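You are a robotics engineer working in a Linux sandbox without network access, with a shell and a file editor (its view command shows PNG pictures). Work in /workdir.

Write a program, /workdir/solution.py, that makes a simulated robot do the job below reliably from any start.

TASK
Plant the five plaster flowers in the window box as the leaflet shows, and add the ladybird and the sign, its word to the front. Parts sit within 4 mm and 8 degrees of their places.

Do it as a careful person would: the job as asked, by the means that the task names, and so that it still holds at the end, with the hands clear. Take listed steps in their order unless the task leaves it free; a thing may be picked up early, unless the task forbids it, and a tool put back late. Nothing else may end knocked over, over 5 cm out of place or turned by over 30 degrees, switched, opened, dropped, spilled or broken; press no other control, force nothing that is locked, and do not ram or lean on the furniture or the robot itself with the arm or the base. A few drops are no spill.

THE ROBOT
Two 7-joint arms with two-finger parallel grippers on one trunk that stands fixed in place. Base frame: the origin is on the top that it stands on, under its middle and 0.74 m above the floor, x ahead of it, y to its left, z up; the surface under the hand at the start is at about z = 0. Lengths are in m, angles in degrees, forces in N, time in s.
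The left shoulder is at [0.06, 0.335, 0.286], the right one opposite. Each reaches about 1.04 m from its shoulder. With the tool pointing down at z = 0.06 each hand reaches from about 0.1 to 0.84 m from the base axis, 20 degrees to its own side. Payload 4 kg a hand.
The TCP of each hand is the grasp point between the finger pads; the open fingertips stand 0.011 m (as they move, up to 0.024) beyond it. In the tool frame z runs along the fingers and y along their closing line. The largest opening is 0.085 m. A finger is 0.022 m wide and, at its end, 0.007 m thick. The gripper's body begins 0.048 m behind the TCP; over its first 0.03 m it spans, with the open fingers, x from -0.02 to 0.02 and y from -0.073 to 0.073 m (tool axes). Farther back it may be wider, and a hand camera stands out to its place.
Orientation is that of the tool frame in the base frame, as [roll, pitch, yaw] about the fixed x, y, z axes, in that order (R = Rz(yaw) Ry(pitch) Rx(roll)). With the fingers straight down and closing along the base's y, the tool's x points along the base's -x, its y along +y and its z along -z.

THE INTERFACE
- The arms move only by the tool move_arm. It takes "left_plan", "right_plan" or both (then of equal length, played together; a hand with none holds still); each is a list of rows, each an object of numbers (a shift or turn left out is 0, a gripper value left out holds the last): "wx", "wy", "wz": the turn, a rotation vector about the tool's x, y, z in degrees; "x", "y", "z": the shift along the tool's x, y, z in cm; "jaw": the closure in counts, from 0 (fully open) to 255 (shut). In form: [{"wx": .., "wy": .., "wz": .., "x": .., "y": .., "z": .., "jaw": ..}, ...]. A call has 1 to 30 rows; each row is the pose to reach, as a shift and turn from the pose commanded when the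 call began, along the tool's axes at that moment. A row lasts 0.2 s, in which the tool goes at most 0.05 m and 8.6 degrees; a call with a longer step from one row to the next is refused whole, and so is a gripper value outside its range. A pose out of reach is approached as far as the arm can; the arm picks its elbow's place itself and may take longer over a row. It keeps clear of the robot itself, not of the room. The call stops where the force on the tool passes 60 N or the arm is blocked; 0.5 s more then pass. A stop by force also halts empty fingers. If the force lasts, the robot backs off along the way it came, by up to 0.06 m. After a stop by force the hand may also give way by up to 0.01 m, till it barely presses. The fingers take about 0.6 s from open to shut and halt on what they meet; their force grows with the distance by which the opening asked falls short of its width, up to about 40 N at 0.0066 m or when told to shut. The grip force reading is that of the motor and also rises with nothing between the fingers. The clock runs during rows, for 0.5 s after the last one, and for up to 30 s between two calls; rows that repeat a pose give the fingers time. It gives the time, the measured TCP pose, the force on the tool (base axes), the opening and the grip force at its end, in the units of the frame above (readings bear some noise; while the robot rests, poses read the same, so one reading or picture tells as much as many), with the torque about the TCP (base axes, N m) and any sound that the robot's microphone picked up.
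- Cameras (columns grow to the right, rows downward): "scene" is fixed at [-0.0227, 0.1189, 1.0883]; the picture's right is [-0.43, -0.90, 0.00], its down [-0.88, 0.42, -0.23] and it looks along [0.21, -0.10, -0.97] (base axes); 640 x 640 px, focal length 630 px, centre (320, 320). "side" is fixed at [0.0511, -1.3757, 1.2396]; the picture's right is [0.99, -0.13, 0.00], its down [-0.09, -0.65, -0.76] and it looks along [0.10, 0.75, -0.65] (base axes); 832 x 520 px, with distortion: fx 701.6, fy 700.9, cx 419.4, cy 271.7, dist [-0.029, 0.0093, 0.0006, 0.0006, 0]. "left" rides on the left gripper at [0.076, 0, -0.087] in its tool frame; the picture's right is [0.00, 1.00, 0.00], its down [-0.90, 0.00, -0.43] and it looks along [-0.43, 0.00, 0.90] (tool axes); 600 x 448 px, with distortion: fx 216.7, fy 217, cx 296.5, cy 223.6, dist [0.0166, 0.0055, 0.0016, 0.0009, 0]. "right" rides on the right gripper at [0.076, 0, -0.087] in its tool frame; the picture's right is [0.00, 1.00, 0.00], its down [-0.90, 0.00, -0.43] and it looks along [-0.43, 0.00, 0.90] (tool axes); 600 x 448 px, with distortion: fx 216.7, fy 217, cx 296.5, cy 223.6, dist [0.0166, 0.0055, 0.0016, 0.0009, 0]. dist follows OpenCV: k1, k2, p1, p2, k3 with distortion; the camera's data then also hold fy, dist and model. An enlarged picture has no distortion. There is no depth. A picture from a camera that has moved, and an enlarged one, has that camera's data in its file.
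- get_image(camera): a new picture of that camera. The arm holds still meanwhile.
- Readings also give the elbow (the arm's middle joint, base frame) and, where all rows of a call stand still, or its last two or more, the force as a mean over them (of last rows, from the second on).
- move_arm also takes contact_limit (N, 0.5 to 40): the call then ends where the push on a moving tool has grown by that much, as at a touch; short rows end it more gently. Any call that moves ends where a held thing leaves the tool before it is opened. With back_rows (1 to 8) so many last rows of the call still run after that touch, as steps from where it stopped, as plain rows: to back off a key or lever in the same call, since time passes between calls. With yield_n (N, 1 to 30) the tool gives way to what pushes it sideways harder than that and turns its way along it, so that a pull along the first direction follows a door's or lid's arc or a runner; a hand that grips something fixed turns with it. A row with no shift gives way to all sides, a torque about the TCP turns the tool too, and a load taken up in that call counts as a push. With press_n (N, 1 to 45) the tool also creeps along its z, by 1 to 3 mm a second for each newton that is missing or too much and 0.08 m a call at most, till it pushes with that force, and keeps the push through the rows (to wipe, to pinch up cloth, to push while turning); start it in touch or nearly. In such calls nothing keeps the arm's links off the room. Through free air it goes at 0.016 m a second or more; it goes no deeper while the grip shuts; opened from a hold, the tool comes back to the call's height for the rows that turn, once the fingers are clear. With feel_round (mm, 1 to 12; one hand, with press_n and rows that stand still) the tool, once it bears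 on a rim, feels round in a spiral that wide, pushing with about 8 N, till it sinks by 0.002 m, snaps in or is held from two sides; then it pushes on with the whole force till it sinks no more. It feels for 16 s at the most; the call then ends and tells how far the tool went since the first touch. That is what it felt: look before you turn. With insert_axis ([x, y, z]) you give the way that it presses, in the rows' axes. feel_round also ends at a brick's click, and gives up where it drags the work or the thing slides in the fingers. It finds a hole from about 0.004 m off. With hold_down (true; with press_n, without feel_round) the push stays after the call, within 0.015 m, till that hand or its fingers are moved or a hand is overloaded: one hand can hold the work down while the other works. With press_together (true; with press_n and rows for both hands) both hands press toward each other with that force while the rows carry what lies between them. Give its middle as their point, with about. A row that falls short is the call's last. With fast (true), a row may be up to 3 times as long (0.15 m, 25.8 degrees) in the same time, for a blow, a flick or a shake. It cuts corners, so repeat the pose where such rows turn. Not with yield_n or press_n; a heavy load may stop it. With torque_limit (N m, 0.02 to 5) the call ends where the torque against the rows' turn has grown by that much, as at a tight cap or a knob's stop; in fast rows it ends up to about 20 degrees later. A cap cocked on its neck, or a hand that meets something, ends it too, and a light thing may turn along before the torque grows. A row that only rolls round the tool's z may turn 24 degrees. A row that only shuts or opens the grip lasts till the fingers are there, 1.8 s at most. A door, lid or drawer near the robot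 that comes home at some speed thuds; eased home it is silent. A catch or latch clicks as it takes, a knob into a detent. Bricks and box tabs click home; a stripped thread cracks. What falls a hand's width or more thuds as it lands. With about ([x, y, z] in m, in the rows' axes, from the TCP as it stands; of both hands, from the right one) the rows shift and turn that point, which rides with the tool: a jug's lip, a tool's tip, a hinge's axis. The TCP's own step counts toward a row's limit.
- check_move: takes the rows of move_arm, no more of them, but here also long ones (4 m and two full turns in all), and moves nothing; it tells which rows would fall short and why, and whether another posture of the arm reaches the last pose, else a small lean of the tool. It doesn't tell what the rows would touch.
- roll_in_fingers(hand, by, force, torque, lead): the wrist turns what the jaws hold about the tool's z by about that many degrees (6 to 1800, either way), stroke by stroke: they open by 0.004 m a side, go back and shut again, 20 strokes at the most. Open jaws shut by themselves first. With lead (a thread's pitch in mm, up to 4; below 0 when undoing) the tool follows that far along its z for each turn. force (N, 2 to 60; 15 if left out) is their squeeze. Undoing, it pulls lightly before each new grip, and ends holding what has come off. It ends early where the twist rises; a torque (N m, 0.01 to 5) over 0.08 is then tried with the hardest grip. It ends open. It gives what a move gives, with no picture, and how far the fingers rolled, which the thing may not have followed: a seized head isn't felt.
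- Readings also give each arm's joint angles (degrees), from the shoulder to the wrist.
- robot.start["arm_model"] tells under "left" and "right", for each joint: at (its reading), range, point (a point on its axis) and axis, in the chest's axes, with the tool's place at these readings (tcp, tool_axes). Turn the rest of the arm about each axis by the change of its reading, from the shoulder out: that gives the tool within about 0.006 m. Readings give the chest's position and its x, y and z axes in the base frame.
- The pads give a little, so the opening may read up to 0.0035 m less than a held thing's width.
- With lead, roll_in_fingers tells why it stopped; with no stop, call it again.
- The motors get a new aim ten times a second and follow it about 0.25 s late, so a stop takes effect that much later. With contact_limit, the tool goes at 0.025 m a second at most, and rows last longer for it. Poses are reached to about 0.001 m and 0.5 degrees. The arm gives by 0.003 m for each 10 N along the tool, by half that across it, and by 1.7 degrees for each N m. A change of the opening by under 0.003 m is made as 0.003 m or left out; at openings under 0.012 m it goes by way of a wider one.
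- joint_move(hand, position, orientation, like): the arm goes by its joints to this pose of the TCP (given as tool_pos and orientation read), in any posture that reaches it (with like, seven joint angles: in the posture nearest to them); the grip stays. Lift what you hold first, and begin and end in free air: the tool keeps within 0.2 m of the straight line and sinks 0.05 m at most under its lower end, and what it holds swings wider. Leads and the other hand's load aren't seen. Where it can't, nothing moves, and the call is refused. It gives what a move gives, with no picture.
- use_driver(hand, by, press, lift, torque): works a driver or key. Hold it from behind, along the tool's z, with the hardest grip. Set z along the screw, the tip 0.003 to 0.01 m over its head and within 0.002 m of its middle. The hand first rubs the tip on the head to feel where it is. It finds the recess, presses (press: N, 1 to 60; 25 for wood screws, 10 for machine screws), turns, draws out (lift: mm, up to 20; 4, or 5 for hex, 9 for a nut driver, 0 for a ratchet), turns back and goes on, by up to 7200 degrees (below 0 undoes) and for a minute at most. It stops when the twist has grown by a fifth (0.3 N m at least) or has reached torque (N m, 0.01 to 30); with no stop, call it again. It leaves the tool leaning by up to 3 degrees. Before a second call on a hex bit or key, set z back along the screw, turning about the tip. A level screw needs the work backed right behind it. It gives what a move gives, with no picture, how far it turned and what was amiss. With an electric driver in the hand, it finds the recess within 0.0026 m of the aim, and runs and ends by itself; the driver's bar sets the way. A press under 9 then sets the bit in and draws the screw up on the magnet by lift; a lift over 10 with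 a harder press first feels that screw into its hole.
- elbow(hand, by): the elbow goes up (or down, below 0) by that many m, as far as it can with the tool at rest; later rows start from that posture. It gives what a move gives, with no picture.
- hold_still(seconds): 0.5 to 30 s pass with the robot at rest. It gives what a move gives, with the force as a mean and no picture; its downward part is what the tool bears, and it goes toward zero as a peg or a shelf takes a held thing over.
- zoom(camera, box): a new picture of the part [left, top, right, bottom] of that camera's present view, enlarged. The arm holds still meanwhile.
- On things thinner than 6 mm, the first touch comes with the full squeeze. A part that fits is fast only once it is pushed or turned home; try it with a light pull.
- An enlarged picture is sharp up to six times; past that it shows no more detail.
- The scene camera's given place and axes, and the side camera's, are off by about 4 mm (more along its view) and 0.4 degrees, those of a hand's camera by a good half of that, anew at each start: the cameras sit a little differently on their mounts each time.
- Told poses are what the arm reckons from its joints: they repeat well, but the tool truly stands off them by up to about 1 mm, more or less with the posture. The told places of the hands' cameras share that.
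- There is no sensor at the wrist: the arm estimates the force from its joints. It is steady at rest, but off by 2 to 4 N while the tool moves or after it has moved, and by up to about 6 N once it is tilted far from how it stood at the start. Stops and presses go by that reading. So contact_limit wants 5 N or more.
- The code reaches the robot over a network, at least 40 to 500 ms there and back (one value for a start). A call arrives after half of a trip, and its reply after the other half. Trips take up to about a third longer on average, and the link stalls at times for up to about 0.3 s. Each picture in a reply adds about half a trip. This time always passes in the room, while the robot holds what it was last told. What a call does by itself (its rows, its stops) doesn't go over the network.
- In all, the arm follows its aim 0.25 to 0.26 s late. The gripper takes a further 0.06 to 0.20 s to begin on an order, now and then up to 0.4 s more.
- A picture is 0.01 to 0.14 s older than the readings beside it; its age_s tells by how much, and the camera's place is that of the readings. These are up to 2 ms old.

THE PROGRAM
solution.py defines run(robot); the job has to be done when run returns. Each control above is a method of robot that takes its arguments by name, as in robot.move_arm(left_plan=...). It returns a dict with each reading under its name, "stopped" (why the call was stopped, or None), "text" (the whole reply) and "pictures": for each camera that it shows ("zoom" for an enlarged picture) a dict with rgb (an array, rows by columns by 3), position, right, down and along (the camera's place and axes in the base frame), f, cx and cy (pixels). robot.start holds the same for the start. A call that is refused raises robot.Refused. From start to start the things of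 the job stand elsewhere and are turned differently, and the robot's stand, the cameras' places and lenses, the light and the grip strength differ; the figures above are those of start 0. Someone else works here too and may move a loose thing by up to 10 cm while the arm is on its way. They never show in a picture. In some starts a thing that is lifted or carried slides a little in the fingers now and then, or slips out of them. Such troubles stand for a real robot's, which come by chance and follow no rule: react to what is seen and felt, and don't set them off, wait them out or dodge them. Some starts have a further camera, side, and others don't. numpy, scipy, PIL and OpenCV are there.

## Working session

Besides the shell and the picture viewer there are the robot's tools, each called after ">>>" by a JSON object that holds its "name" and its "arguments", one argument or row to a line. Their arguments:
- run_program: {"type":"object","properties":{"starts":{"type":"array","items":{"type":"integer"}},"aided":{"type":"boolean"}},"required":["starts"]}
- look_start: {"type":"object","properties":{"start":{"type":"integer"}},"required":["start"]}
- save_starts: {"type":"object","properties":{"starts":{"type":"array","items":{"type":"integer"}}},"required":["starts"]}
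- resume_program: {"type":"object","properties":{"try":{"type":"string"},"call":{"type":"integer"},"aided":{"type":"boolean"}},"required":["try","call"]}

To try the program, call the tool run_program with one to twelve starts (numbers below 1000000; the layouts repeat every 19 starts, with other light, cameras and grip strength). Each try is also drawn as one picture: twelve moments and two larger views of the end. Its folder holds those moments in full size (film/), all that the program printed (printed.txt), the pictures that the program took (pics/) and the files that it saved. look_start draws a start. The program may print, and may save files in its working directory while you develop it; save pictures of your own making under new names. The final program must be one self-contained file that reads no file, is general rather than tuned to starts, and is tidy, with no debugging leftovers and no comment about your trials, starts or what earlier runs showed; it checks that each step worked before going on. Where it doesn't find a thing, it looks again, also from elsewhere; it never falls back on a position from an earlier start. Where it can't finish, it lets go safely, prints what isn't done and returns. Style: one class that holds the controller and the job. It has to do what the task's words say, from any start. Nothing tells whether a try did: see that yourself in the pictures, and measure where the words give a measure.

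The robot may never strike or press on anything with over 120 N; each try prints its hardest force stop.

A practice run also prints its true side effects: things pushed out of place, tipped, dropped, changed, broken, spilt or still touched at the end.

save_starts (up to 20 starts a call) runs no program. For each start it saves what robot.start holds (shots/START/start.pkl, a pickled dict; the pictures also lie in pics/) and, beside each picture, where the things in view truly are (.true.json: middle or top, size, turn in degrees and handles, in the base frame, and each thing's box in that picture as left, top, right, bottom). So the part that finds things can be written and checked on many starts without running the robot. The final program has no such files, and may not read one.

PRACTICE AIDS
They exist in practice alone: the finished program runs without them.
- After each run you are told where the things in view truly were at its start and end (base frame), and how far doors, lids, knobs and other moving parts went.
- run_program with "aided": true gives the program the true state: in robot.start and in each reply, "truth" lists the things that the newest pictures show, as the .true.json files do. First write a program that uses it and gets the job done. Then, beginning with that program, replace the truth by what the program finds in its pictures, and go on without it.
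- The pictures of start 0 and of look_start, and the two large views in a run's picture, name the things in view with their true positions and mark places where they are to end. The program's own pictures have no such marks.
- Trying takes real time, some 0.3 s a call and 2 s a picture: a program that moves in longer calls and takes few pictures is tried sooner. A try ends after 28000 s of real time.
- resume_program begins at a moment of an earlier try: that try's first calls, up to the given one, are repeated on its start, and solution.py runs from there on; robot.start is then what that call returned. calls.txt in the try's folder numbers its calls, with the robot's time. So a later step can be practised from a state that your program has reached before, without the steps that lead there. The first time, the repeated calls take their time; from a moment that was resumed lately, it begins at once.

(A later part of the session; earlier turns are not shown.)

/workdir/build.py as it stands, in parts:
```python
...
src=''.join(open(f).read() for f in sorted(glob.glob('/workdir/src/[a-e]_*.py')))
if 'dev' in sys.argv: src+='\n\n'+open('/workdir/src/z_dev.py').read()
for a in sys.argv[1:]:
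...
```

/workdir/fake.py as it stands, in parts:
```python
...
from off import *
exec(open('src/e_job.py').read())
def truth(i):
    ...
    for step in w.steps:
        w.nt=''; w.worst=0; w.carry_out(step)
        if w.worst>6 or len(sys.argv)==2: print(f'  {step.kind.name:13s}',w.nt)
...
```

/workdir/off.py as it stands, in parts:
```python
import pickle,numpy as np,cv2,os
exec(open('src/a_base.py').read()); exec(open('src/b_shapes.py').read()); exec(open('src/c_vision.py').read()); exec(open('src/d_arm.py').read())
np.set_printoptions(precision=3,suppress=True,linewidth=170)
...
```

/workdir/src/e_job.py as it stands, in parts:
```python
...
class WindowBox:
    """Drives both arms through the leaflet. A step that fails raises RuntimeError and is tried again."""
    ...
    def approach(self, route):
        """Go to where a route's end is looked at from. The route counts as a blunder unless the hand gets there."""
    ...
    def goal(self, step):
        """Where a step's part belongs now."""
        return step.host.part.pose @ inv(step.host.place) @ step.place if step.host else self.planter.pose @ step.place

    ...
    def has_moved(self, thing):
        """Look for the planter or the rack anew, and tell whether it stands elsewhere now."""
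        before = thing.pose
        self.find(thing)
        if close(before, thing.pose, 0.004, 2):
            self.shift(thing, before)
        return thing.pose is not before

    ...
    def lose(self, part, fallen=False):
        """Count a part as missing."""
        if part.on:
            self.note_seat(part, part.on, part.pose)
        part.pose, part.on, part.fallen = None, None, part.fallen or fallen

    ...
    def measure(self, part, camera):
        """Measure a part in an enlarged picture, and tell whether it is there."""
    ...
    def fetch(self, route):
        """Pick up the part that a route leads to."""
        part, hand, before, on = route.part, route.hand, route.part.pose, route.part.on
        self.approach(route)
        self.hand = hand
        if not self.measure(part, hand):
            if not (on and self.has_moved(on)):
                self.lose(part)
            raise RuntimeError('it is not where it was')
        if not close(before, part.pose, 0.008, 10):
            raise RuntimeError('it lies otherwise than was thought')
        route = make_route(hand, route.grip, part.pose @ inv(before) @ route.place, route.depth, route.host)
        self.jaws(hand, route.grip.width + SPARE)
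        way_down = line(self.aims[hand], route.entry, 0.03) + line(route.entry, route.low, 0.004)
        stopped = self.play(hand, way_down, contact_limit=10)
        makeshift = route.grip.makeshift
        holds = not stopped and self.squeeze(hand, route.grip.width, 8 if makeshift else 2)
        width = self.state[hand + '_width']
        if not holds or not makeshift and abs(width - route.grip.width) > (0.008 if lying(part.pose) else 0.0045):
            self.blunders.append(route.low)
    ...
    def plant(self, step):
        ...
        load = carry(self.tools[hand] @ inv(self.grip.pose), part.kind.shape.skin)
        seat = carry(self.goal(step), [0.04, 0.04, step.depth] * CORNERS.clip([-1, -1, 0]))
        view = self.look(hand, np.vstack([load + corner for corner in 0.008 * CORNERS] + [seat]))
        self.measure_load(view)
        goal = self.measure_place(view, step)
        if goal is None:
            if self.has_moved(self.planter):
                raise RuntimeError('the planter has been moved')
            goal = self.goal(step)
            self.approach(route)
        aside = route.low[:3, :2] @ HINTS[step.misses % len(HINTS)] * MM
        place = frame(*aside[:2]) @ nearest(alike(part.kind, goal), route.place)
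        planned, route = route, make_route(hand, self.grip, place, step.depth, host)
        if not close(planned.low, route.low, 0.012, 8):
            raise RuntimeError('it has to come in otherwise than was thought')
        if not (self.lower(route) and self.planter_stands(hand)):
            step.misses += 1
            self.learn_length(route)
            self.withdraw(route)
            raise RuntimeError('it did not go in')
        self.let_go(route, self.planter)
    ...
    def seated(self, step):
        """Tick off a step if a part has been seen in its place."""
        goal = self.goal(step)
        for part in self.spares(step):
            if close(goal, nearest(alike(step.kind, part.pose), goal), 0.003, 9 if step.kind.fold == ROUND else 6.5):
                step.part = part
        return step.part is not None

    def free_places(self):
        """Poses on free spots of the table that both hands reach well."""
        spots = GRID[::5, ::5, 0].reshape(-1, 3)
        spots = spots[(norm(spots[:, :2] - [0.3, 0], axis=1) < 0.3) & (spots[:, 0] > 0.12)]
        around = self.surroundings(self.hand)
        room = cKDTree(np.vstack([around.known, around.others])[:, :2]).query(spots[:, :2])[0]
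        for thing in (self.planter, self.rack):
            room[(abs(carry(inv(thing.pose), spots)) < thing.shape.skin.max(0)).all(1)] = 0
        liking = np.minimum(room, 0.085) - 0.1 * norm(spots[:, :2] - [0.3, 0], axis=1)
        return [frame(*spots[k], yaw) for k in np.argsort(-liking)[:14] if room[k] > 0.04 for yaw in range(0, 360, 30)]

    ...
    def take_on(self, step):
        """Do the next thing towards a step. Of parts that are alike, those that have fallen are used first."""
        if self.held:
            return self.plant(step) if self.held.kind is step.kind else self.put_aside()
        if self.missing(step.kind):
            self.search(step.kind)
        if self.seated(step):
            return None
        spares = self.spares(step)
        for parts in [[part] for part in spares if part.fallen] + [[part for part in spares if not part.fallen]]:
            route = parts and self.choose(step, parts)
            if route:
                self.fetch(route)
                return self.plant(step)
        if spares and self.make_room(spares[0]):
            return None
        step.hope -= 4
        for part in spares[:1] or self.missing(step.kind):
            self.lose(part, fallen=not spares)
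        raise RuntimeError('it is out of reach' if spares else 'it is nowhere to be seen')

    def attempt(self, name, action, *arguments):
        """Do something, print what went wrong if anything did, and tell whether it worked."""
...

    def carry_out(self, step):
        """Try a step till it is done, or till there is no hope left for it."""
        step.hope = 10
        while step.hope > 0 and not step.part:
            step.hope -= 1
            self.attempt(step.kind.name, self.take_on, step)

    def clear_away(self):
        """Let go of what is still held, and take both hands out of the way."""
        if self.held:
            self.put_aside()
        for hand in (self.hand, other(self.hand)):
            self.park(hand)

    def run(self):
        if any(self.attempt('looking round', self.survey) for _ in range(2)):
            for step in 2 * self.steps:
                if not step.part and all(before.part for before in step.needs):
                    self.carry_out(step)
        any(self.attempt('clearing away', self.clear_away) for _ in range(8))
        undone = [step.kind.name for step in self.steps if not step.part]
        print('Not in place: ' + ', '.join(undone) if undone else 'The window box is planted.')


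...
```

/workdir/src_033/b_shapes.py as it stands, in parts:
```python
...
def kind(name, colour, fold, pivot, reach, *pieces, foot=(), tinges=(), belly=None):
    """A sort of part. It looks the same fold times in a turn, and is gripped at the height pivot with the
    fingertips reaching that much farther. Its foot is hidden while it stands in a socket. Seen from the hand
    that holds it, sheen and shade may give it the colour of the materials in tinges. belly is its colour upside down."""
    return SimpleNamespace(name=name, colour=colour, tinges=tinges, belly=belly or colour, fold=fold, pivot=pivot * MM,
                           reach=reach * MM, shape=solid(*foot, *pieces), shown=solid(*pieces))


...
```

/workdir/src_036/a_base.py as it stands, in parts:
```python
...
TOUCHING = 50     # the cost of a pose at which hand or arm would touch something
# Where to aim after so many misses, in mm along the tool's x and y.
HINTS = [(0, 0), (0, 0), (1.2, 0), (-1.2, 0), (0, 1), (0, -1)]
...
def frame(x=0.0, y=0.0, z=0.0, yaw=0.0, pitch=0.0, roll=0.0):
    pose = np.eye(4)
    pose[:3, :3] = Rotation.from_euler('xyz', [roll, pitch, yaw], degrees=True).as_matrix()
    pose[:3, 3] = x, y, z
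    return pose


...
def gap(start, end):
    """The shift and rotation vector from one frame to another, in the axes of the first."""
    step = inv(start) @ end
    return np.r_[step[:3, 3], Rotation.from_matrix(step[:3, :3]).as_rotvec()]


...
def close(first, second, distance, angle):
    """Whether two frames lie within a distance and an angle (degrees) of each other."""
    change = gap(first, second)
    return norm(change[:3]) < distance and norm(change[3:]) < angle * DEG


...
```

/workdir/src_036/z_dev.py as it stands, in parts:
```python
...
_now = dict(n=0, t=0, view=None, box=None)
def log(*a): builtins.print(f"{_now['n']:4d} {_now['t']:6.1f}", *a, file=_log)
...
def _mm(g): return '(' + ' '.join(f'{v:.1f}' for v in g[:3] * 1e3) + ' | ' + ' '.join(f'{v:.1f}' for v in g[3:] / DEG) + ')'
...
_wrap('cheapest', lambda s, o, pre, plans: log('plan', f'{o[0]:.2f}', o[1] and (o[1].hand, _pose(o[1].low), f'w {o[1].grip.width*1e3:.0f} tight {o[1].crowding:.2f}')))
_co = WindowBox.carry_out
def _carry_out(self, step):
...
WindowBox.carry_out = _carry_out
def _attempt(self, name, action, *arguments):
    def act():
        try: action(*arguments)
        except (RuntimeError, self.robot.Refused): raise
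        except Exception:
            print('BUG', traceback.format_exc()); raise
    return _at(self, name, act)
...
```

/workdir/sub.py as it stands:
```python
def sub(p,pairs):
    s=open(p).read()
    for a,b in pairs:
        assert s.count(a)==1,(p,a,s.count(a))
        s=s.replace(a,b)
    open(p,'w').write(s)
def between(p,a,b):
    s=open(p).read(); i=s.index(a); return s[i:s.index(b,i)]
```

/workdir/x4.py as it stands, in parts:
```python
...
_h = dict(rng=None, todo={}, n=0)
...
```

```bash
cd /workdir && grep -c "place None" runs/0{27,31,33,35}_*/log.txt | grep -v ":0"; grep -E "DROP|loose\?|\*\*|plan |=====|LOWER" runs/037_start19/log.txt | sed 's/ q \[[^]]*\]//; s/  */ /g; s/ cpu .*//' | awk '($1>=47 && $1<=215)||($1>=570 && $1<=625)' | cut -c1-130 | head -120
```

```text
 47 115.8 DROP wall ladybird [230.6 55.0 60.6 y-84.8 lean69.8] h 0.045
 51 121.8 ** ladybird: it has left the fingers (harness)
 57 121.8 loose? ladybird [235.4 46.5 19.3 y-161.2 lean0.0] tilt 180 cover 0.88 share 0.78
 57 121.8 plan 40.94 ('left', '[230.8 46.6 28.2 y-176.2 lean30.0]', 'w 34 tight 2.71')
 60 152.8 loose? ladybird [233.3 45.4 19.3 y-172.9 lean0.0] tilt 180 cover 0.78 share 0.70
 60 152.8 ** ladybird: it lies otherwise than was thought
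 60 152.8 plan 40.16 ('left', '[228.8 44.9 28.2 y-172.9 lean30.0]', 'w 34 tight 2.23')
 62 159.8 loose? ladybird [233.6 45.3 19.3 y-167.2 lean0.0] tilt 180 cover 0.78 share 0.71
 67 173.5 plan inf None
 67 173.5 plan inf None
 67 173.5 plan 12.58 ('left', '[185.3 -88.5 24.9 y30.0 lean45.0]', 'w 34 tight 2.39')
 72 196.5 LOWER True off (0.6 0.3 -0.2 | -0.2 -0.1 0.1) early 0.0
 77 199.8 loose? ladybird [192.0 -87.0 15.1 y122.7 lean90.0] tilt 90 cover 0.82 share 0.82
 77 199.8 plan 21.79 ('left', '[207.8 -76.9 30.2 y32.7 lean30.0]', 'w 34 tight 2.19')
 83 222.8 loose? ladybird [191.5 -87.8 16.9 y31.0 lean82.6] tilt 97 cover 0.83 share 0.88
 83 222.8 ** ladybird: it lies otherwise than was thought
 83 222.8 plan 23.01 ('left', '[207.3 -78.0 30.6 y31.9 lean30.0]', 'w 34 tight 2.00')
 85 229.5 loose? ladybird [191.3 -87.3 17.0 y29.5 lean82.6] tilt 97 cover 0.83 share 0.88
 90 244.4 plan inf None
 90 244.4 plan 1.69 ('left', '[163.2 34.5 31.9 y-60.0 lean20.4]', 'w 34 tight 0.00')
 96 262.2 LOWER True off (0.6 0.4 0.5 | 0.2 -0.3 -0.1) early 0.0
 101 265.5 loose? ladybird [172.6 13.2 19.3 y-56.0 lean0.0] tilt 180 cover 0.80 share 0.84
 101 265.5 plan 37.17 ('left', '[172.1 6.1 26.8 y-86.0 lean45.0]', 'w 34 tight 0.19')
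 105 277.8 loose? ladybird [172.7 11.8 20.1 y-50.9 lean1.6] tilt 178 cover 0.72 share 0.74
 110 291.6 plan inf None
 110 291.6 plan 16.04 ('left', '[447.7 -24.9 22.0 y-120.0 lean47.1]', 'w 34 tight 5.91')
 117 313.3 LOWER False off (2.4 1.2 -0.2 | -0.1 0.0 0.1) early 0.0
 122 316.7 loose? ladybird [437.3 -32.1 15.1 y-29.1 lean90.0] tilt 90 cover 0.83 share 0.90
 122 316.7 plan 23.51 ('left', '[430.2 -44.7 31.9 y-119.1 lean15.0]', 'w 34 tight 1.92')
 126 330.6 ** ladybird: it is not where it was
 128 330.6 loose? ladybird [485.8 -86.0 19.3 y-102.9 lean0.0] tilt 180 cover 0.73 share 0.83
 128 330.6 plan 36.36 ('left', '[480.2 -81.5 27.0 y-42.9 lean45.0]', 'w 32 tight 0.02')
 132 349.8 loose? ladybird [487.2 -85.2 19.3 y-98.7 lean0.0] tilt 180 cover 0.87 share 0.85
 137 363.6 plan inf None
 137 363.6 plan 10.30 ('left', '[159.6 222.6 23.5 y-90.0 lean46.9]', 'w 32 tight 0.17')
 142 380.4 LOWER True off (-0.5 0.5 -1.0 | -0.1 0.0 0.0) early 0.0
 147 383.9 loose? ladybird [154.1 227.3 16.8 y-0.9 lean90.0] tilt 90 cover 0.49 share 0.69
 153 383.9 loose? ladybird [153.1 234.3 16.8 y0.1 lean90.0] tilt 90 cover 0.81 share 0.76
 153 383.9 plan 28.63 ('right', '[153.3 239.7 33.9 y-89.9 lean15.0]', 'w 31 tight 0.00')
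 159 428.9 loose? ladybird [154.9 230.8 16.8 y-3.1 lean90.0] tilt 90 cover 0.83 share 0.74
 164 443.4 plan inf None
 164 443.4 plan 3.03 ('right', '[155.2 42.5 33.9 y150.0 lean17.0]', 'w 33 tight 0.34')
 169 467.6 LOWER True off (0.6 0.3 -0.3 | -0.1 -0.1 -0.1) early 0.0
 174 471.0 loose? ladybird [151.3 44.0 16.8 y-116.7 lean90.0] tilt 90 cover 0.80 share 0.74
 174 471.0 plan 17.30 ('left', '[168.0 35.4 32.1 y-26.7 lean30.0]', 'w 31 tight 0.78')
 180 490.8 loose? ladybird [151.4 42.7 15.6 y61.6 lean89.7] tilt 90 cover 0.84 share 0.98
 180 490.8 ** ladybird: it lies otherwise than was thought
 180 490.8 ===== sign x -60
 180 490.8 plan 1.19 ('left', '[324.3 187.5 59.9 y2.8 lean0.0]', 'w 64 tight 0.01')
 189 513.2 plan 0.71 ('left', '[278.4 0.4 64.8 y5.1 lean0.1]', 'w 64 tight 0.68')
 195 526.2 LOWER True off (-0.0 0.3 1.3 | -0.2 -0.0 0.2) early 0.0
 200 530.2 ===== long stem x 0
 200 530.2 plan 0.14 ('left', '[468.0 229.5 144.6 y32.8 lean0.0]', 'w 10 tight 0.00')
 209 547.9 plan 0.04 ('left', '[340.7 -54.8 152.3 y-39.8 lean0.0]', 'w 10 tight 0.00')
 215 562.0 LOWER True off (0.7 -0.6 -0.4 | -0.2 -0.1 0.2) early 0.0
 570 1257.7 DROP wall red rose [253.0 -50.0 79.7 y-38.2 lean84.9] h 0.06
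 574 1263.5 ** red rose: it has left the fingers (harness)
 583 1291.5 loose? red rose [212.1 16.1 20.5 y35.5 lean0.0] tilt 180 cover 0.86 share 0.87
 583 1291.5 plan 39.10 ('right', '[204.9 22.3 25.1 y140.5 lean45.0]', 'w 41 tight 2.48')
 589 1315.7 loose? red rose [217.9 8.5 20.5 y43.0 lean0.0] tilt 180 cover 0.73 share 0.58
 589 1315.7 ** red rose: it lies otherwise than was thought
 589 1315.7 plan 38.51 ('right', '[209.9 13.8 25.1 y148.0 lean45.0]', 'w 41 tight 2.02')
 591 1327.8 loose? red rose [211.6 12.4 24.5 y36.1 lean1.2] tilt 179 cover 0.58 share 0.68
 591 1327.8 ** red rose: it lies otherwise than was thought
 591 1327.8 plan 37.51 ('right', '[204.3 18.6 28.7 y141.1 lean45.0]', 'w 41 tight 1.28')
 593 1339.5 loose? red rose [217.7 8.9 20.5 y172.2 lean0.0] tilt 180 cover 0.77 share 0.57
 593 1339.5 ** red rose: it lies otherwise than was thought
 593 1339.5 plan 39.29 ('right', '[210.0 14.5 25.0 y142.2 lean45.0]', 'w 41 tight 2.62')
 595 1352.0 loose? red rose [218.0 8.9 20.5 y42.9 lean0.0] tilt 180 cover 0.74 share 0.55
 595 1352.0 ** red rose: it lies otherwise than was thought
 595 1352.0 plan 38.57 ('right', '[210.0 14.2 25.1 y147.9 lean45.0]', 'w 41 tight 2.09')
 597 1363.3 loose? red rose [211.8 12.3 24.2 y36.3 lean1.2] tilt 179 cover 0.57 share 0.68
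 597 1363.3 ** red rose: it lies otherwise than was thought
 597 1363.3 plan 37.55 ('right', '[204.5 18.6 28.5 y141.3 lean45.0]', 'w 41 tight 1.31')
 599 1375.3 loose? red rose [218.0 8.7 20.5 y172.7 lean0.0] tilt 180 cover 0.75 share 0.58
 599 1375.3 ** red rose: it lies otherwise than was thought
 599 1375.3 plan 39.32 ('right', '[210.3 14.2 25.0 y142.7 lean45.0]', 'w 41 tight 2.65')
 601 1386.9 loose? red rose [218.3 8.4 20.5 y169.2 lean0.0] tilt 180 cover 0.73 share 0.54
 601 1386.9 ** red rose: it is not where it was
 610 1407.5 loose? red rose [212.0 16.0 20.5 y35.4 lean0.0] tilt 180 cover 0.80 share 0.84
 610 1407.5 plan 39.11 ('right', '[204.8 22.3 25.1 y140.4 lean45.0]', 'w 41 tight 2.49')
 616 1432.8 loose? red rose [218.0 8.3 20.5 y172.2 lean0.0] tilt 180 cover 0.74 share 0.57
 616 1432.8 ** red rose: it lies otherwise than was thought
 616 1432.8 plan 39.40 ('right', '[210.4 13.9 25.0 y142.2 lean45.0]', 'w 41 tight 2.73')
 618 1444.1 loose? red rose [218.3 8.6 20.5 y169.3 lean0.0] tilt 180 cover 0.73 share 0.55
 618 1444.1 ** red rose: it is not where it was
 618 1444.1 ===== ladybird x 88
 618 1444.1 plan 19.62 ('right', '[168.2 34.3 30.8 y151.9 lean30.0]', 'w 33 tight 0.06')
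 622 1463.8 loose? ladybird [151.8 43.6 16.8 y61.6 lean90.0] tilt 90 cover 0.96 share 0.94
 622 1463.8 ** ladybird: it lies otherwise than was thought
 622 1463.8 plan 19.56 ('right', '[168.3 34.4 32.1 y151.6 lean30.0]', 'w 31 tight 0.04')
 624 1469.9 loose? ladybird [151.9 43.6 16.8 y61.7 lean90.0] tilt 90 cover 0.96 share 0.94
```

```bash
cd /workdir && cp -r src src_037 && python - <<'EOF'
from sub import sub,between
old=between('src/e_job.py','    def carry_out(','    def clear_away(')
new='''    def next_step(self):
        """The first step that is still to do, has what it needs, and has not been given up."""
        ready = (step for step in self.steps if all(before.part for before in step.needs))
        return next((step for step in ready if not step.part and step.hope > 0), None)

    def carry_out(self):
        """Go through the leaflet, and try each step till it is done or there is no hope left for it."""
        for step in self.steps:
            step.hope = HOPE
        for step in iter(self.next_step, None):
            step.hope -= 1
            self.attempt(step.kind.name, self.take_on, step)

'''
sub('src/e_job.py',[(old,new),
("""            for step in 2 * self.steps:
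                if not step.part and all(before.part for before in step.needs):
                    self.carry_out(step)
""","""            self.carry_out()
            self.carry_out()    # what was given up may be within reach now that the table is clear
"""),
("        step.hope -= 4\n","        step.hope -= HOPE // 2\n"),
("""        if not self.measure(part, hand):
            if not (on and self.has_moved(on)):
                self.lose(part)
            raise RuntimeError('it is not where it was')
        if not close(before, part.pose, 0.008, 10):
            raise RuntimeError('it lies otherwise than was thought')
""","""        seen = self.measure(part, hand)
        if not (seen and close(before, part.pose, 0.008, 10)):
            self.blunders.append(route.low)
            if not (seen or on and self.has_moved(on)):
                self.lose(part)
            raise RuntimeError('it lies otherwise than was thought' if seen else 'it is not where it was')
"""),
("""            goal = self.goal(step)
            self.approach(route)
""","""            goal = self.goal(step)
            self.approach(route)
            for leaves in step.needs[1:]:
                self.recheck(leaves)
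"""),
("""    def free_places(self):
""","""    def recheck(self, step):
        \"\"\"Look again at the part of a step that is done, and open the step again if it has been disturbed.\"\"\"
        part, step.part = step.part, None
        self.measure(part, self.hand)
        if not self.seated(step):
            raise RuntimeError(f'the {step.kind.name} has been disturbed')

    def free_places(self):
""")])
sub('src/a_base.py',[("# Where to aim after","HOPE = 20         # how many attempts a step gets\n# Where to aim after")])
old=between('src/z_dev.py','_co = WindowBox.carry_out','def _attempt(')
new='''_to = WindowBox.take_on
def _take_on(self, step):
    if _now.get('step') is not step: log('=====', step.kind.name, f'x {step.place[0,3]*1e3:.0f} cpu {time.process_time():.0f}')
    _now['step'] = step; _to(self, step)
    if step.part: log('done', step.kind.name, _mm(gap(self.planter.pose @ step.place, step.part.pose)))
WindowBox.take_on = _take_on
'''
sub('src/z_dev.py',[(old,new)])
sub('fake.py',[("w.carry_out(step)","step.hope=5\n        while step.hope>0 and not step.part: step.hope-=1; w.attempt(step.kind.name,w.take_on,step)")])
EOF
python build.py; python lint.py | head -3; OMP_NUM_THREADS=1 timeout 200 python fake.py 13 | tail -22
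cat > x5.py <<'EOF'

# practice harness: plant one leaf pair turned wrong and let the program believe that it is right
_to2 = WindowBox.take_on
def _take_on2(self, step):
    if 'leaf' not in _h:
        _h['leaf'] = self.steps[7 + _h['rng'].integers(5)]; _h['turn'] = _h['rng'].choice([-25, -14, 14, 25])
    if step is _h['leaf']:
        true = step.place; step.place = true @ frame(yaw=_h['turn'])
        try: _to2(self, step)
        finally: step.place = true
        if step.part:
            log('DROP turned leaf', _h['turn']); step.part.pose = step.part.pose @ frame(yaw=-_h['turn']); _h['leaf'] = None
    else: _to2(self, step)
WindowBox.take_on = _take_on2
EOF
sed -i 's/_h\[.todo.\] = {id(P\[6\]): .wall., id(P\[rng.integers(12, 17)\]): .wall., /_h["todo"] = {id(P[6] if rng.random() < .4 else P[rng.integers(12, 17)]): "wall", /' x4.py; grep -n '_h\["todo"\]' x4.py; python build.py dev x4.py x5.py
```

```text
1697 lines
unused top ['run']
unused methods ['__init__']
no docstring ['frame', 'raised', 'heading', 'halfway', 'wrap', 'circle', 'oblong', 'make_head', 'make_stem', 'project', 'sample', 'other', 'arm_model', 'run', '__init__', 'note', 'angles', 'boxes', 'jaws', 'gripping', 'joint_move', 'park', 'missing', 'run']
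== layout 13 others 9687 lady [ 0.321 -0.437]
  ladybird       [r c4.0 t0.9 l15 w32] [r c2.0 t1.8 l15 w32]
  sign           [l c3.8 t1.0 l15 w64] [l c0.3 t0.3 l15 w64]
  long stem      [l c0.1 t0.0 l0 w10] [l c0.1 t0.0 l0 w10]
  medium stem    [l c0.1 t0.0 l0 w10] [l c0.0 t0.0 l0 w10]
  medium stem    [l c0.3 t0.0 l0 w10] [l c0.1 t0.0 l0 w10]
  short stem     [l c0.4 t0.0 l0 w10] [l c0.0 t0.0 l0 w10]
  short stem     [l c0.6 t0.0 l15 w10] [l c0.1 t0.0 l15 w10]
  leaf pair      [l c2.0 t0.0 l0 w21] [l c1.8 t1.8 l0 w21 e18]
  leaf pair      [l c1.4 t0.4 l0 w21] [l c0.9 t0.8 l0 w21]
  leaf pair      [r c1.5 t0.0 l0 w21] [r c0.8 t0.8 l0 w21]
  leaf pair      [r c1.4 t0.4 l0 w21] [r c0.8 t0.8 l0 w21]
  leaf pair      [r c2.6 t0.8 l15 w21] [r c0.1 t0.0 l15 w21]
  yellow daisy   [l c2.1 t0.0 l30 w38] [l c0.1 t0.0 l30 w38]
  pink daisy     [r c0.4 t0.0 l0 w38] [r c0.0 t0.0 l0 w38]
  purple bud     [r c0.3 t0.0 l0 w42] [r c0.1 t0.0 l0 w41]
  blue star      [r c0.4 t0.1 l0 w38] [r c0.0 t0.0 l0 w38]
  red rose       [r c0.6 t0.0 l15 w39] [r c0.1 t0.0 l15 w39]
  cpu 19 sim 495 []
53:        _h["todo"] = {id(P[6] if rng.random() < .4 else P[rng.integers(12, 17)]): "wall", id(P[rng.integers(7, 12)]): 'wall' if rng.random() < .6 else 'soil'}
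1880 lines
```

>>> {"name": "run_program", "arguments": {
  "starts": [20,22,26,33]
}}

```text
start 20: the program ran to its end; ended at 1259 s after 559 calls; force stops 0; side effects: none; picture: runs/038_start20/film.png
truly, at the start (base frame, m): plaster planter middle [0.304, -0.02, 0.023], turned -89.0 degrees; short stem middle [0.273, 0.264, 0.052], turned -68.0 degrees; leaf pair middle [0.085, -0.03, 0.007], turned 112.0 degrees; yellow daisy head middle [0.173, -0.073, 0.011], turned -116.0 degrees; medium stem middle [0.374, 0.267, 0.065], turned -68.0 degrees; leaf pair middle [0.011, -0.094, 0.007], turned 46.0 degrees; purple bud head middle [0.192, -0.219, 0.012], turned -124.0 degrees; long stem middle [0.348, 0.332, 0.078], turned -68.0 degrees; leaf pair middle [0.422, 0.102, 0.007], turned 150.0 degrees; red rose head middle [0.171, -0.408, 0.012], turned 110.0 degrees; medium stem middle [0.302, 0.313, 0.065], turned -68.0 degrees; leaf pair middle [0.41, -0.16, 0.007], turned 91.0 degrees; blue star flower head middle [0.237, -0.312, 0.011], turned -164.0 degrees; short stem middle [0.328, 0.248, 0.052], turned -68.0 degrees; leaf pair middle [0.078, 0.118, 0.007], turned -27.0 degrees; pink daisy head middle [0.282, -0.233, 0.011], turned -168.0 degrees
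truly, at the end (base frame, m): plaster planter middle [0.307, -0.02, 0.023], turned -88.0 degrees; short stem middle [0.334, -0.139, 0.06], turned -163.0 degrees; leaf pair middle [0.325, 0.101, 0.075], turned 127.0 degrees; yellow daisy head middle [0.324, 0.101, 0.104], turned -29.0 degrees; medium stem middle [0.327, 0.041, 0.073], turned -117.0 degrees; leaf pair middle [0.332, -0.078, 0.075], turned 127.0 degrees; purple bud head middle [0.326, 0.043, 0.131], turned -89.0 degrees; long stem middle [0.329, -0.019, 0.086], turned -73.0 degrees; leaf pair middle [0.329, -0.019, 0.075], turned 113.0 degrees; red rose head middle [0.331, -0.017, 0.157], turned -90.0 degrees; medium stem middle [0.332, -0.078, 0.073], turned -160.0 degrees; leaf pair middle [0.333, -0.138, 0.075], turned -54.0 degrees; blue star flower head middle [0.333, -0.08, 0.13], turned -161.0 degrees; short stem middle [0.325, 0.101, 0.06], turned -136.0 degrees; leaf pair middle [0.327, 0.041, 0.075], turned -53.0 degrees; pink daisy head middle [0.334, -0.139, 0.104], turned -149.0 degrees
43 110s ladybird: it is not where it was
244 536s leaf pair: it has left the fingers (harness)
322 705s leaf pair: it has left the fingers
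328 715s leaf pair: it lies otherwise than was thought
465 1023s purple bud: it has left the fingers (harness)
546 1238s red rose: it did not go in
557 1259s The window box is planted.

start 22: the program ran to its end; ended at 1452 s after 564 calls; force stops 0; side effects: none; picture: runs/038_start22/film.png
truly, at the start (base frame, m): plaster planter middle [0.356, -0.084, 0.023], turned -91.0 degrees; short stem middle [0.22, 0.225, 0.052], turned -112.0 degrees; leaf pair middle [0.465, -0.18, 0.007], turned 45.0 degrees; yellow daisy head middle [0.241, -0.237, 0.011], turned 173.0 degrees; medium stem middle [0.296, 0.158, 0.065], turned -112.0 degrees; leaf pair middle [0.474, -0.081, 0.007], turned -98.0 degrees; purple bud head middle [0.512, -0.363, 0.012], turned -32.0 degrees; long stem middle [0.322, 0.223, 0.078], turned -112.0 degrees; leaf pair middle [0.162, -0.095, 0.007], turned -88.0 degrees; red rose head middle [0.153, -0.276, 0.012], turned 155.0 degrees; medium stem middle [0.275, 0.241, 0.065], turned -112.0 degrees; leaf pair middle [0.229, 0.024, 0.007], turned 168.0 degrees; blue star flower head middle [0.243, -0.307, 0.011], turned 105.0 degrees; short stem middle [0.249, 0.176, 0.052], turned -112.0 degrees; leaf pair middle [0.38, -0.452, 0.007], turned -165.0 degrees; pink daisy head middle [0.146, -0.169, 0.011], turned 123.0 degrees
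truly, at the end (base frame, m): plaster planter middle [0.356, -0.084, 0.023], turned -91.0 degrees; short stem middle [0.376, -0.204, 0.06], turned 150.0 degrees; leaf pair middle [0.379, 0.036, 0.075], turned -56.0 degrees; yellow daisy head middle [0.379, 0.036, 0.104], turned -151.0 degrees; medium stem middle [0.379, -0.024, 0.073], turned -121.0 degrees; leaf pair middle [0.376, -0.204, 0.075], turned 125.0 degrees; purple bud head middle [0.377, -0.022, 0.131], turned -91.0 degrees; long stem middle [0.378, -0.084, 0.086], turned 167.0 degrees; leaf pair middle [0.378, -0.084, 0.075], turned -32.0 degrees; red rose head middle [0.38, -0.083, 0.157], turned -90.0 degrees; medium stem middle [0.377, -0.144, 0.073], turned 179.0 degrees; leaf pair middle [0.379, -0.024, 0.075], turned 124.0 degrees; blue star flower head middle [0.376, -0.143, 0.13], turned 53.0 degrees; short stem middle [0.379, 0.036, 0.06], turned -61.0 degrees; leaf pair middle [0.377, -0.145, 0.075], turned -56.0 degrees; pink daisy head middle [0.376, -0.204, 0.104], turned 89.0 degrees
53 124s ladybird: it has left the fingers (harness)
124 434s ladybird: it lies otherwise than was thought
137 482s ladybird: the left arm was stopped on its way
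137 482s ladybird: the left arm has no free way
153 532s ladybird: it lies otherwise than was thought
155 540s ladybird: it lies otherwise than was thought
432 1181s leaf pair: it has to come in otherwise than was thought
459 1232s yellow daisy: it has left the fingers (harness)
564 1452s The window box is planted.

start 26: the program ran to its end; ended at 1232 s after 563 calls; force stops 0; side effects: none; picture: runs/038_start26/film.png
truly, at the start (base frame, m): plaster planter middle [0.312, 0.049, 0.023], turned 87.0 degrees; short stem middle [0.312, 0.307, 0.052], turned -90.0 degrees; leaf pair middle [0.202, 0.043, 0.007], turned 151.0 degrees; yellow daisy head middle [0.07, -0.206, 0.011], turned -61.0 degrees; medium stem middle [0.407, 0.273, 0.065], turned -90.0 degrees; leaf pair middle [0.122, 0.212, 0.007], turned 15.0 degrees; purple bud head middle [0.484, -0.126, 0.012], turned 57.0 degrees; long stem middle [0.407, 0.343, 0.078], turned -90.0 degrees; leaf pair middle [0.4, -0.235, 0.007], turned 145.0 degrees; red rose head middle [0.204, -0.269, 0.012], turned -99.0 degrees; medium stem middle [0.357, 0.342, 0.065], turned -90.0 degrees; leaf pair middle [0.47, -0.001, 0.007], turned 9.0 degrees; blue star flower head middle [0.477, -0.282, 0.011], turned 135.0 degrees; short stem middle [0.357, 0.272, 0.052], turned -90.0 degrees; leaf pair middle [0.474, -0.225, 0.007], turned 174.0 degrees; pink daisy head middle [0.326, -0.194, 0.011], turned -48.0 degrees
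truly, at the end (base frame, m): plaster planter middle [0.312, 0.049, 0.023], turned 87.0 degrees; short stem middle [0.296, 0.17, 0.06], turned 14.0 degrees; leaf pair middle [0.293, 0.11, 0.075], turned -58.0 degrees; yellow daisy head middle [0.284, -0.07, 0.104], turned 28.0 degrees; medium stem middle [0.287, -0.01, 0.073], turned -108.0 degrees; leaf pair middle [0.284, -0.07, 0.075], turned 123.0 degrees; purple bud head middle [0.288, -0.012, 0.131], turned 88.0 degrees; long stem middle [0.29, 0.05, 0.086], turned -94.0 degrees; leaf pair middle [0.29, 0.05, 0.075], turned 123.0 degrees; red rose head middle [0.288, 0.05, 0.157], turned 88.0 degrees; medium stem middle [0.293, 0.11, 0.073], turned -107.0 degrees; leaf pair middle [0.287, -0.01, 0.075], turned 122.0 degrees; blue star flower head middle [0.292, 0.108, 0.13], turned 160.0 degrees; short stem middle [0.284, -0.07, 0.06], turned -107.0 degrees; leaf pair middle [0.296, 0.17, 0.075], turned -82.0 degrees; pink daisy head middle [0.296, 0.169, 0.104], turned -153.0 degrees
50 112s ladybird: it has left the fingers (harness)
61 149s ladybird: it lies otherwise than was thought
108 278s ladybird: it lies otherwise than was thought
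113 300s ladybird: it lies otherwise than was thought
117 319s ladybird: it lies otherwise than was thought
122 339s ladybird: it lies otherwise than was thought
126 354s ladybird: it lies otherwise than was thought
128 360s ladybird: it lies otherwise than was thought
132 372s ladybird: it lies otherwise than was thought
404 925s leaf pair: it has to come in otherwise than was thought
477 1067s pink daisy: it has left the fingers (harness)
562 1232s The window box is planted.

start 33: the program ran to its end; ended at 979 s after 462 calls; force stops 0; side effects: none; picture: runs/038_start33/film.png
truly, at the start (base frame, m): plaster planter middle [0.294, 0.152, 0.023], turned -87.0 degrees; short stem middle [0.289, 0.505, 0.052], turned -116.0 degrees; leaf pair middle [0.051, 0.459, 0.007], turned 165.0 degrees; yellow daisy head middle [0.066, 0.136, 0.011], turned -48.0 degrees; medium stem middle [0.359, 0.431, 0.065], turned -116.0 degrees; leaf pair middle [0.076, -0.068, 0.007], turned 132.0 degrees; purple bud head middle [0.422, 0.081, 0.012], turned -83.0 degrees; long stem middle [0.39, 0.494, 0.078], turned -116.0 degrees; leaf pair middle [0.174, 0.299, 0.007], turned -63.0 degrees; red rose head middle [0.429, 0.014, 0.012], turned 44.0 degrees; medium stem middle [0.345, 0.516, 0.065], turned -116.0 degrees; leaf pair middle [0.404, 0.228, 0.007], turned -65.0 degrees; blue star flower head middle [0.123, 0.015, 0.011], turned -146.0 degrees; short stem middle [0.314, 0.453, 0.052], turned -116.0 degrees; leaf pair middle [0.421, -0.077, 0.007], turned 150.0 degrees; pink daisy head middle [0.042, 0.226, 0.011], turned 140.0 degrees
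truly, at the end (base frame, m): plaster planter middle [0.299, 0.153, 0.023], turned -88.0 degrees; short stem middle [0.317, 0.274, 0.06], turned -148.0 degrees; leaf pair middle [0.325, 0.034, 0.075], turned 153.0 degrees; yellow daisy head middle [0.316, 0.274, 0.104], turned -147.0 degrees; medium stem middle [0.319, 0.214, 0.073], turned 167.0 degrees; leaf pair middle [0.322, 0.093, 0.075], turned 127.0 degrees; purple bud head middle [0.318, 0.216, 0.131], turned -87.0 degrees; long stem middle [0.321, 0.154, 0.086], turned -133.0 degrees; leaf pair middle [0.317, 0.274, 0.075], turned -53.0 degrees; red rose head middle [0.323, 0.154, 0.157], turned -87.0 degrees; medium stem middle [0.323, 0.093, 0.073], turned 136.0 degrees; leaf pair middle [0.319, 0.214, 0.075], turned -53.0 degrees; blue star flower head middle [0.325, 0.093, 0.13], turned -87.0 degrees; short stem middle [0.325, 0.034, 0.06], turned 168.0 degrees; leaf pair middle [0.321, 0.154, 0.075], turned 130.0 degrees; pink daisy head middle [0.326, 0.034, 0.104], turned -27.0 degrees
278 584s leaf pair: it has left the fingers (harness)
293 620s leaf pair: the right hand did not get there (None)
297 624s leaf pair: it has left the fingers
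400 825s purple bud: it has left the fingers (harness)
462 978s The window box is planted.
```

```bash
cd /workdir && ls && wc -l src/*.py && grep -n "recheck" -n src/*.py
```

```text
a1.py
a2.py
a3.py
a4.py
a5.py
a6.py
a7.py
b1.py
b2.py
build.py
cal.pkl
cal14.pkl
cases020.pkl
cases024.pkl
cases025.pkl
cases027.pkl
ck.py
e1.py
e2.py
e3.py
e4.py
e5.py
e6.py
e7.py
e8.py
f1.txt
f2.txt
fake.py
final_036.py
gf1.py
grid.py
h1.py
h2.py
h3.py
heads.pkl
hv.py
ikfit.py
lady.pkl
lg.sh
lint.py
log.txt
m0.txt
m1.py
m1.txt
m10.py
m11.py
m12.py
m13.py
m14.py
m15.py
m16.py
m17.py
m18.py
m2.py
m3.py
m4.py
m5.py
m6.py
m7.py
m8.py
m9.py
mc1.pkl
mc1.py
mc1.txt
mc2.py
mc2_0.pkl
mc2_1.pkl
mc2r.py
mc3.py
mc3_0.pkl
mc3_1.pkl
mont.py
off.py
p1.py
p2.py
pics
plan.pkl
pr1.py
r1.py
r2.py
r4.py
r5.py
runs
shots
show.py
sl1.py
solution.py
src
src_020
src_025
src_027
src_028
src_029
src_030
src_031
src_033
src_034
src_036
src_037
st1.py
st2.py
st3.py
st4.py
st5.py
start0
sub.py
t.png
t1.py
t2.py
t3.py
t4.py
tab.py
v
vis.py
x1.py
x2.py
x3.py
x4.py
x5.py
xlib.py
  106 src/a_base.py
  160 src/b_shapes.py
  378 src/c_vision.py
  222 src/d_arm.py
  831 src/e_job.py
  105 src/z_dev.py
 1802 total
src/e_job.py:691:                self.recheck(leaves)
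src/e_job.py:718:    def recheck(self, step):
```

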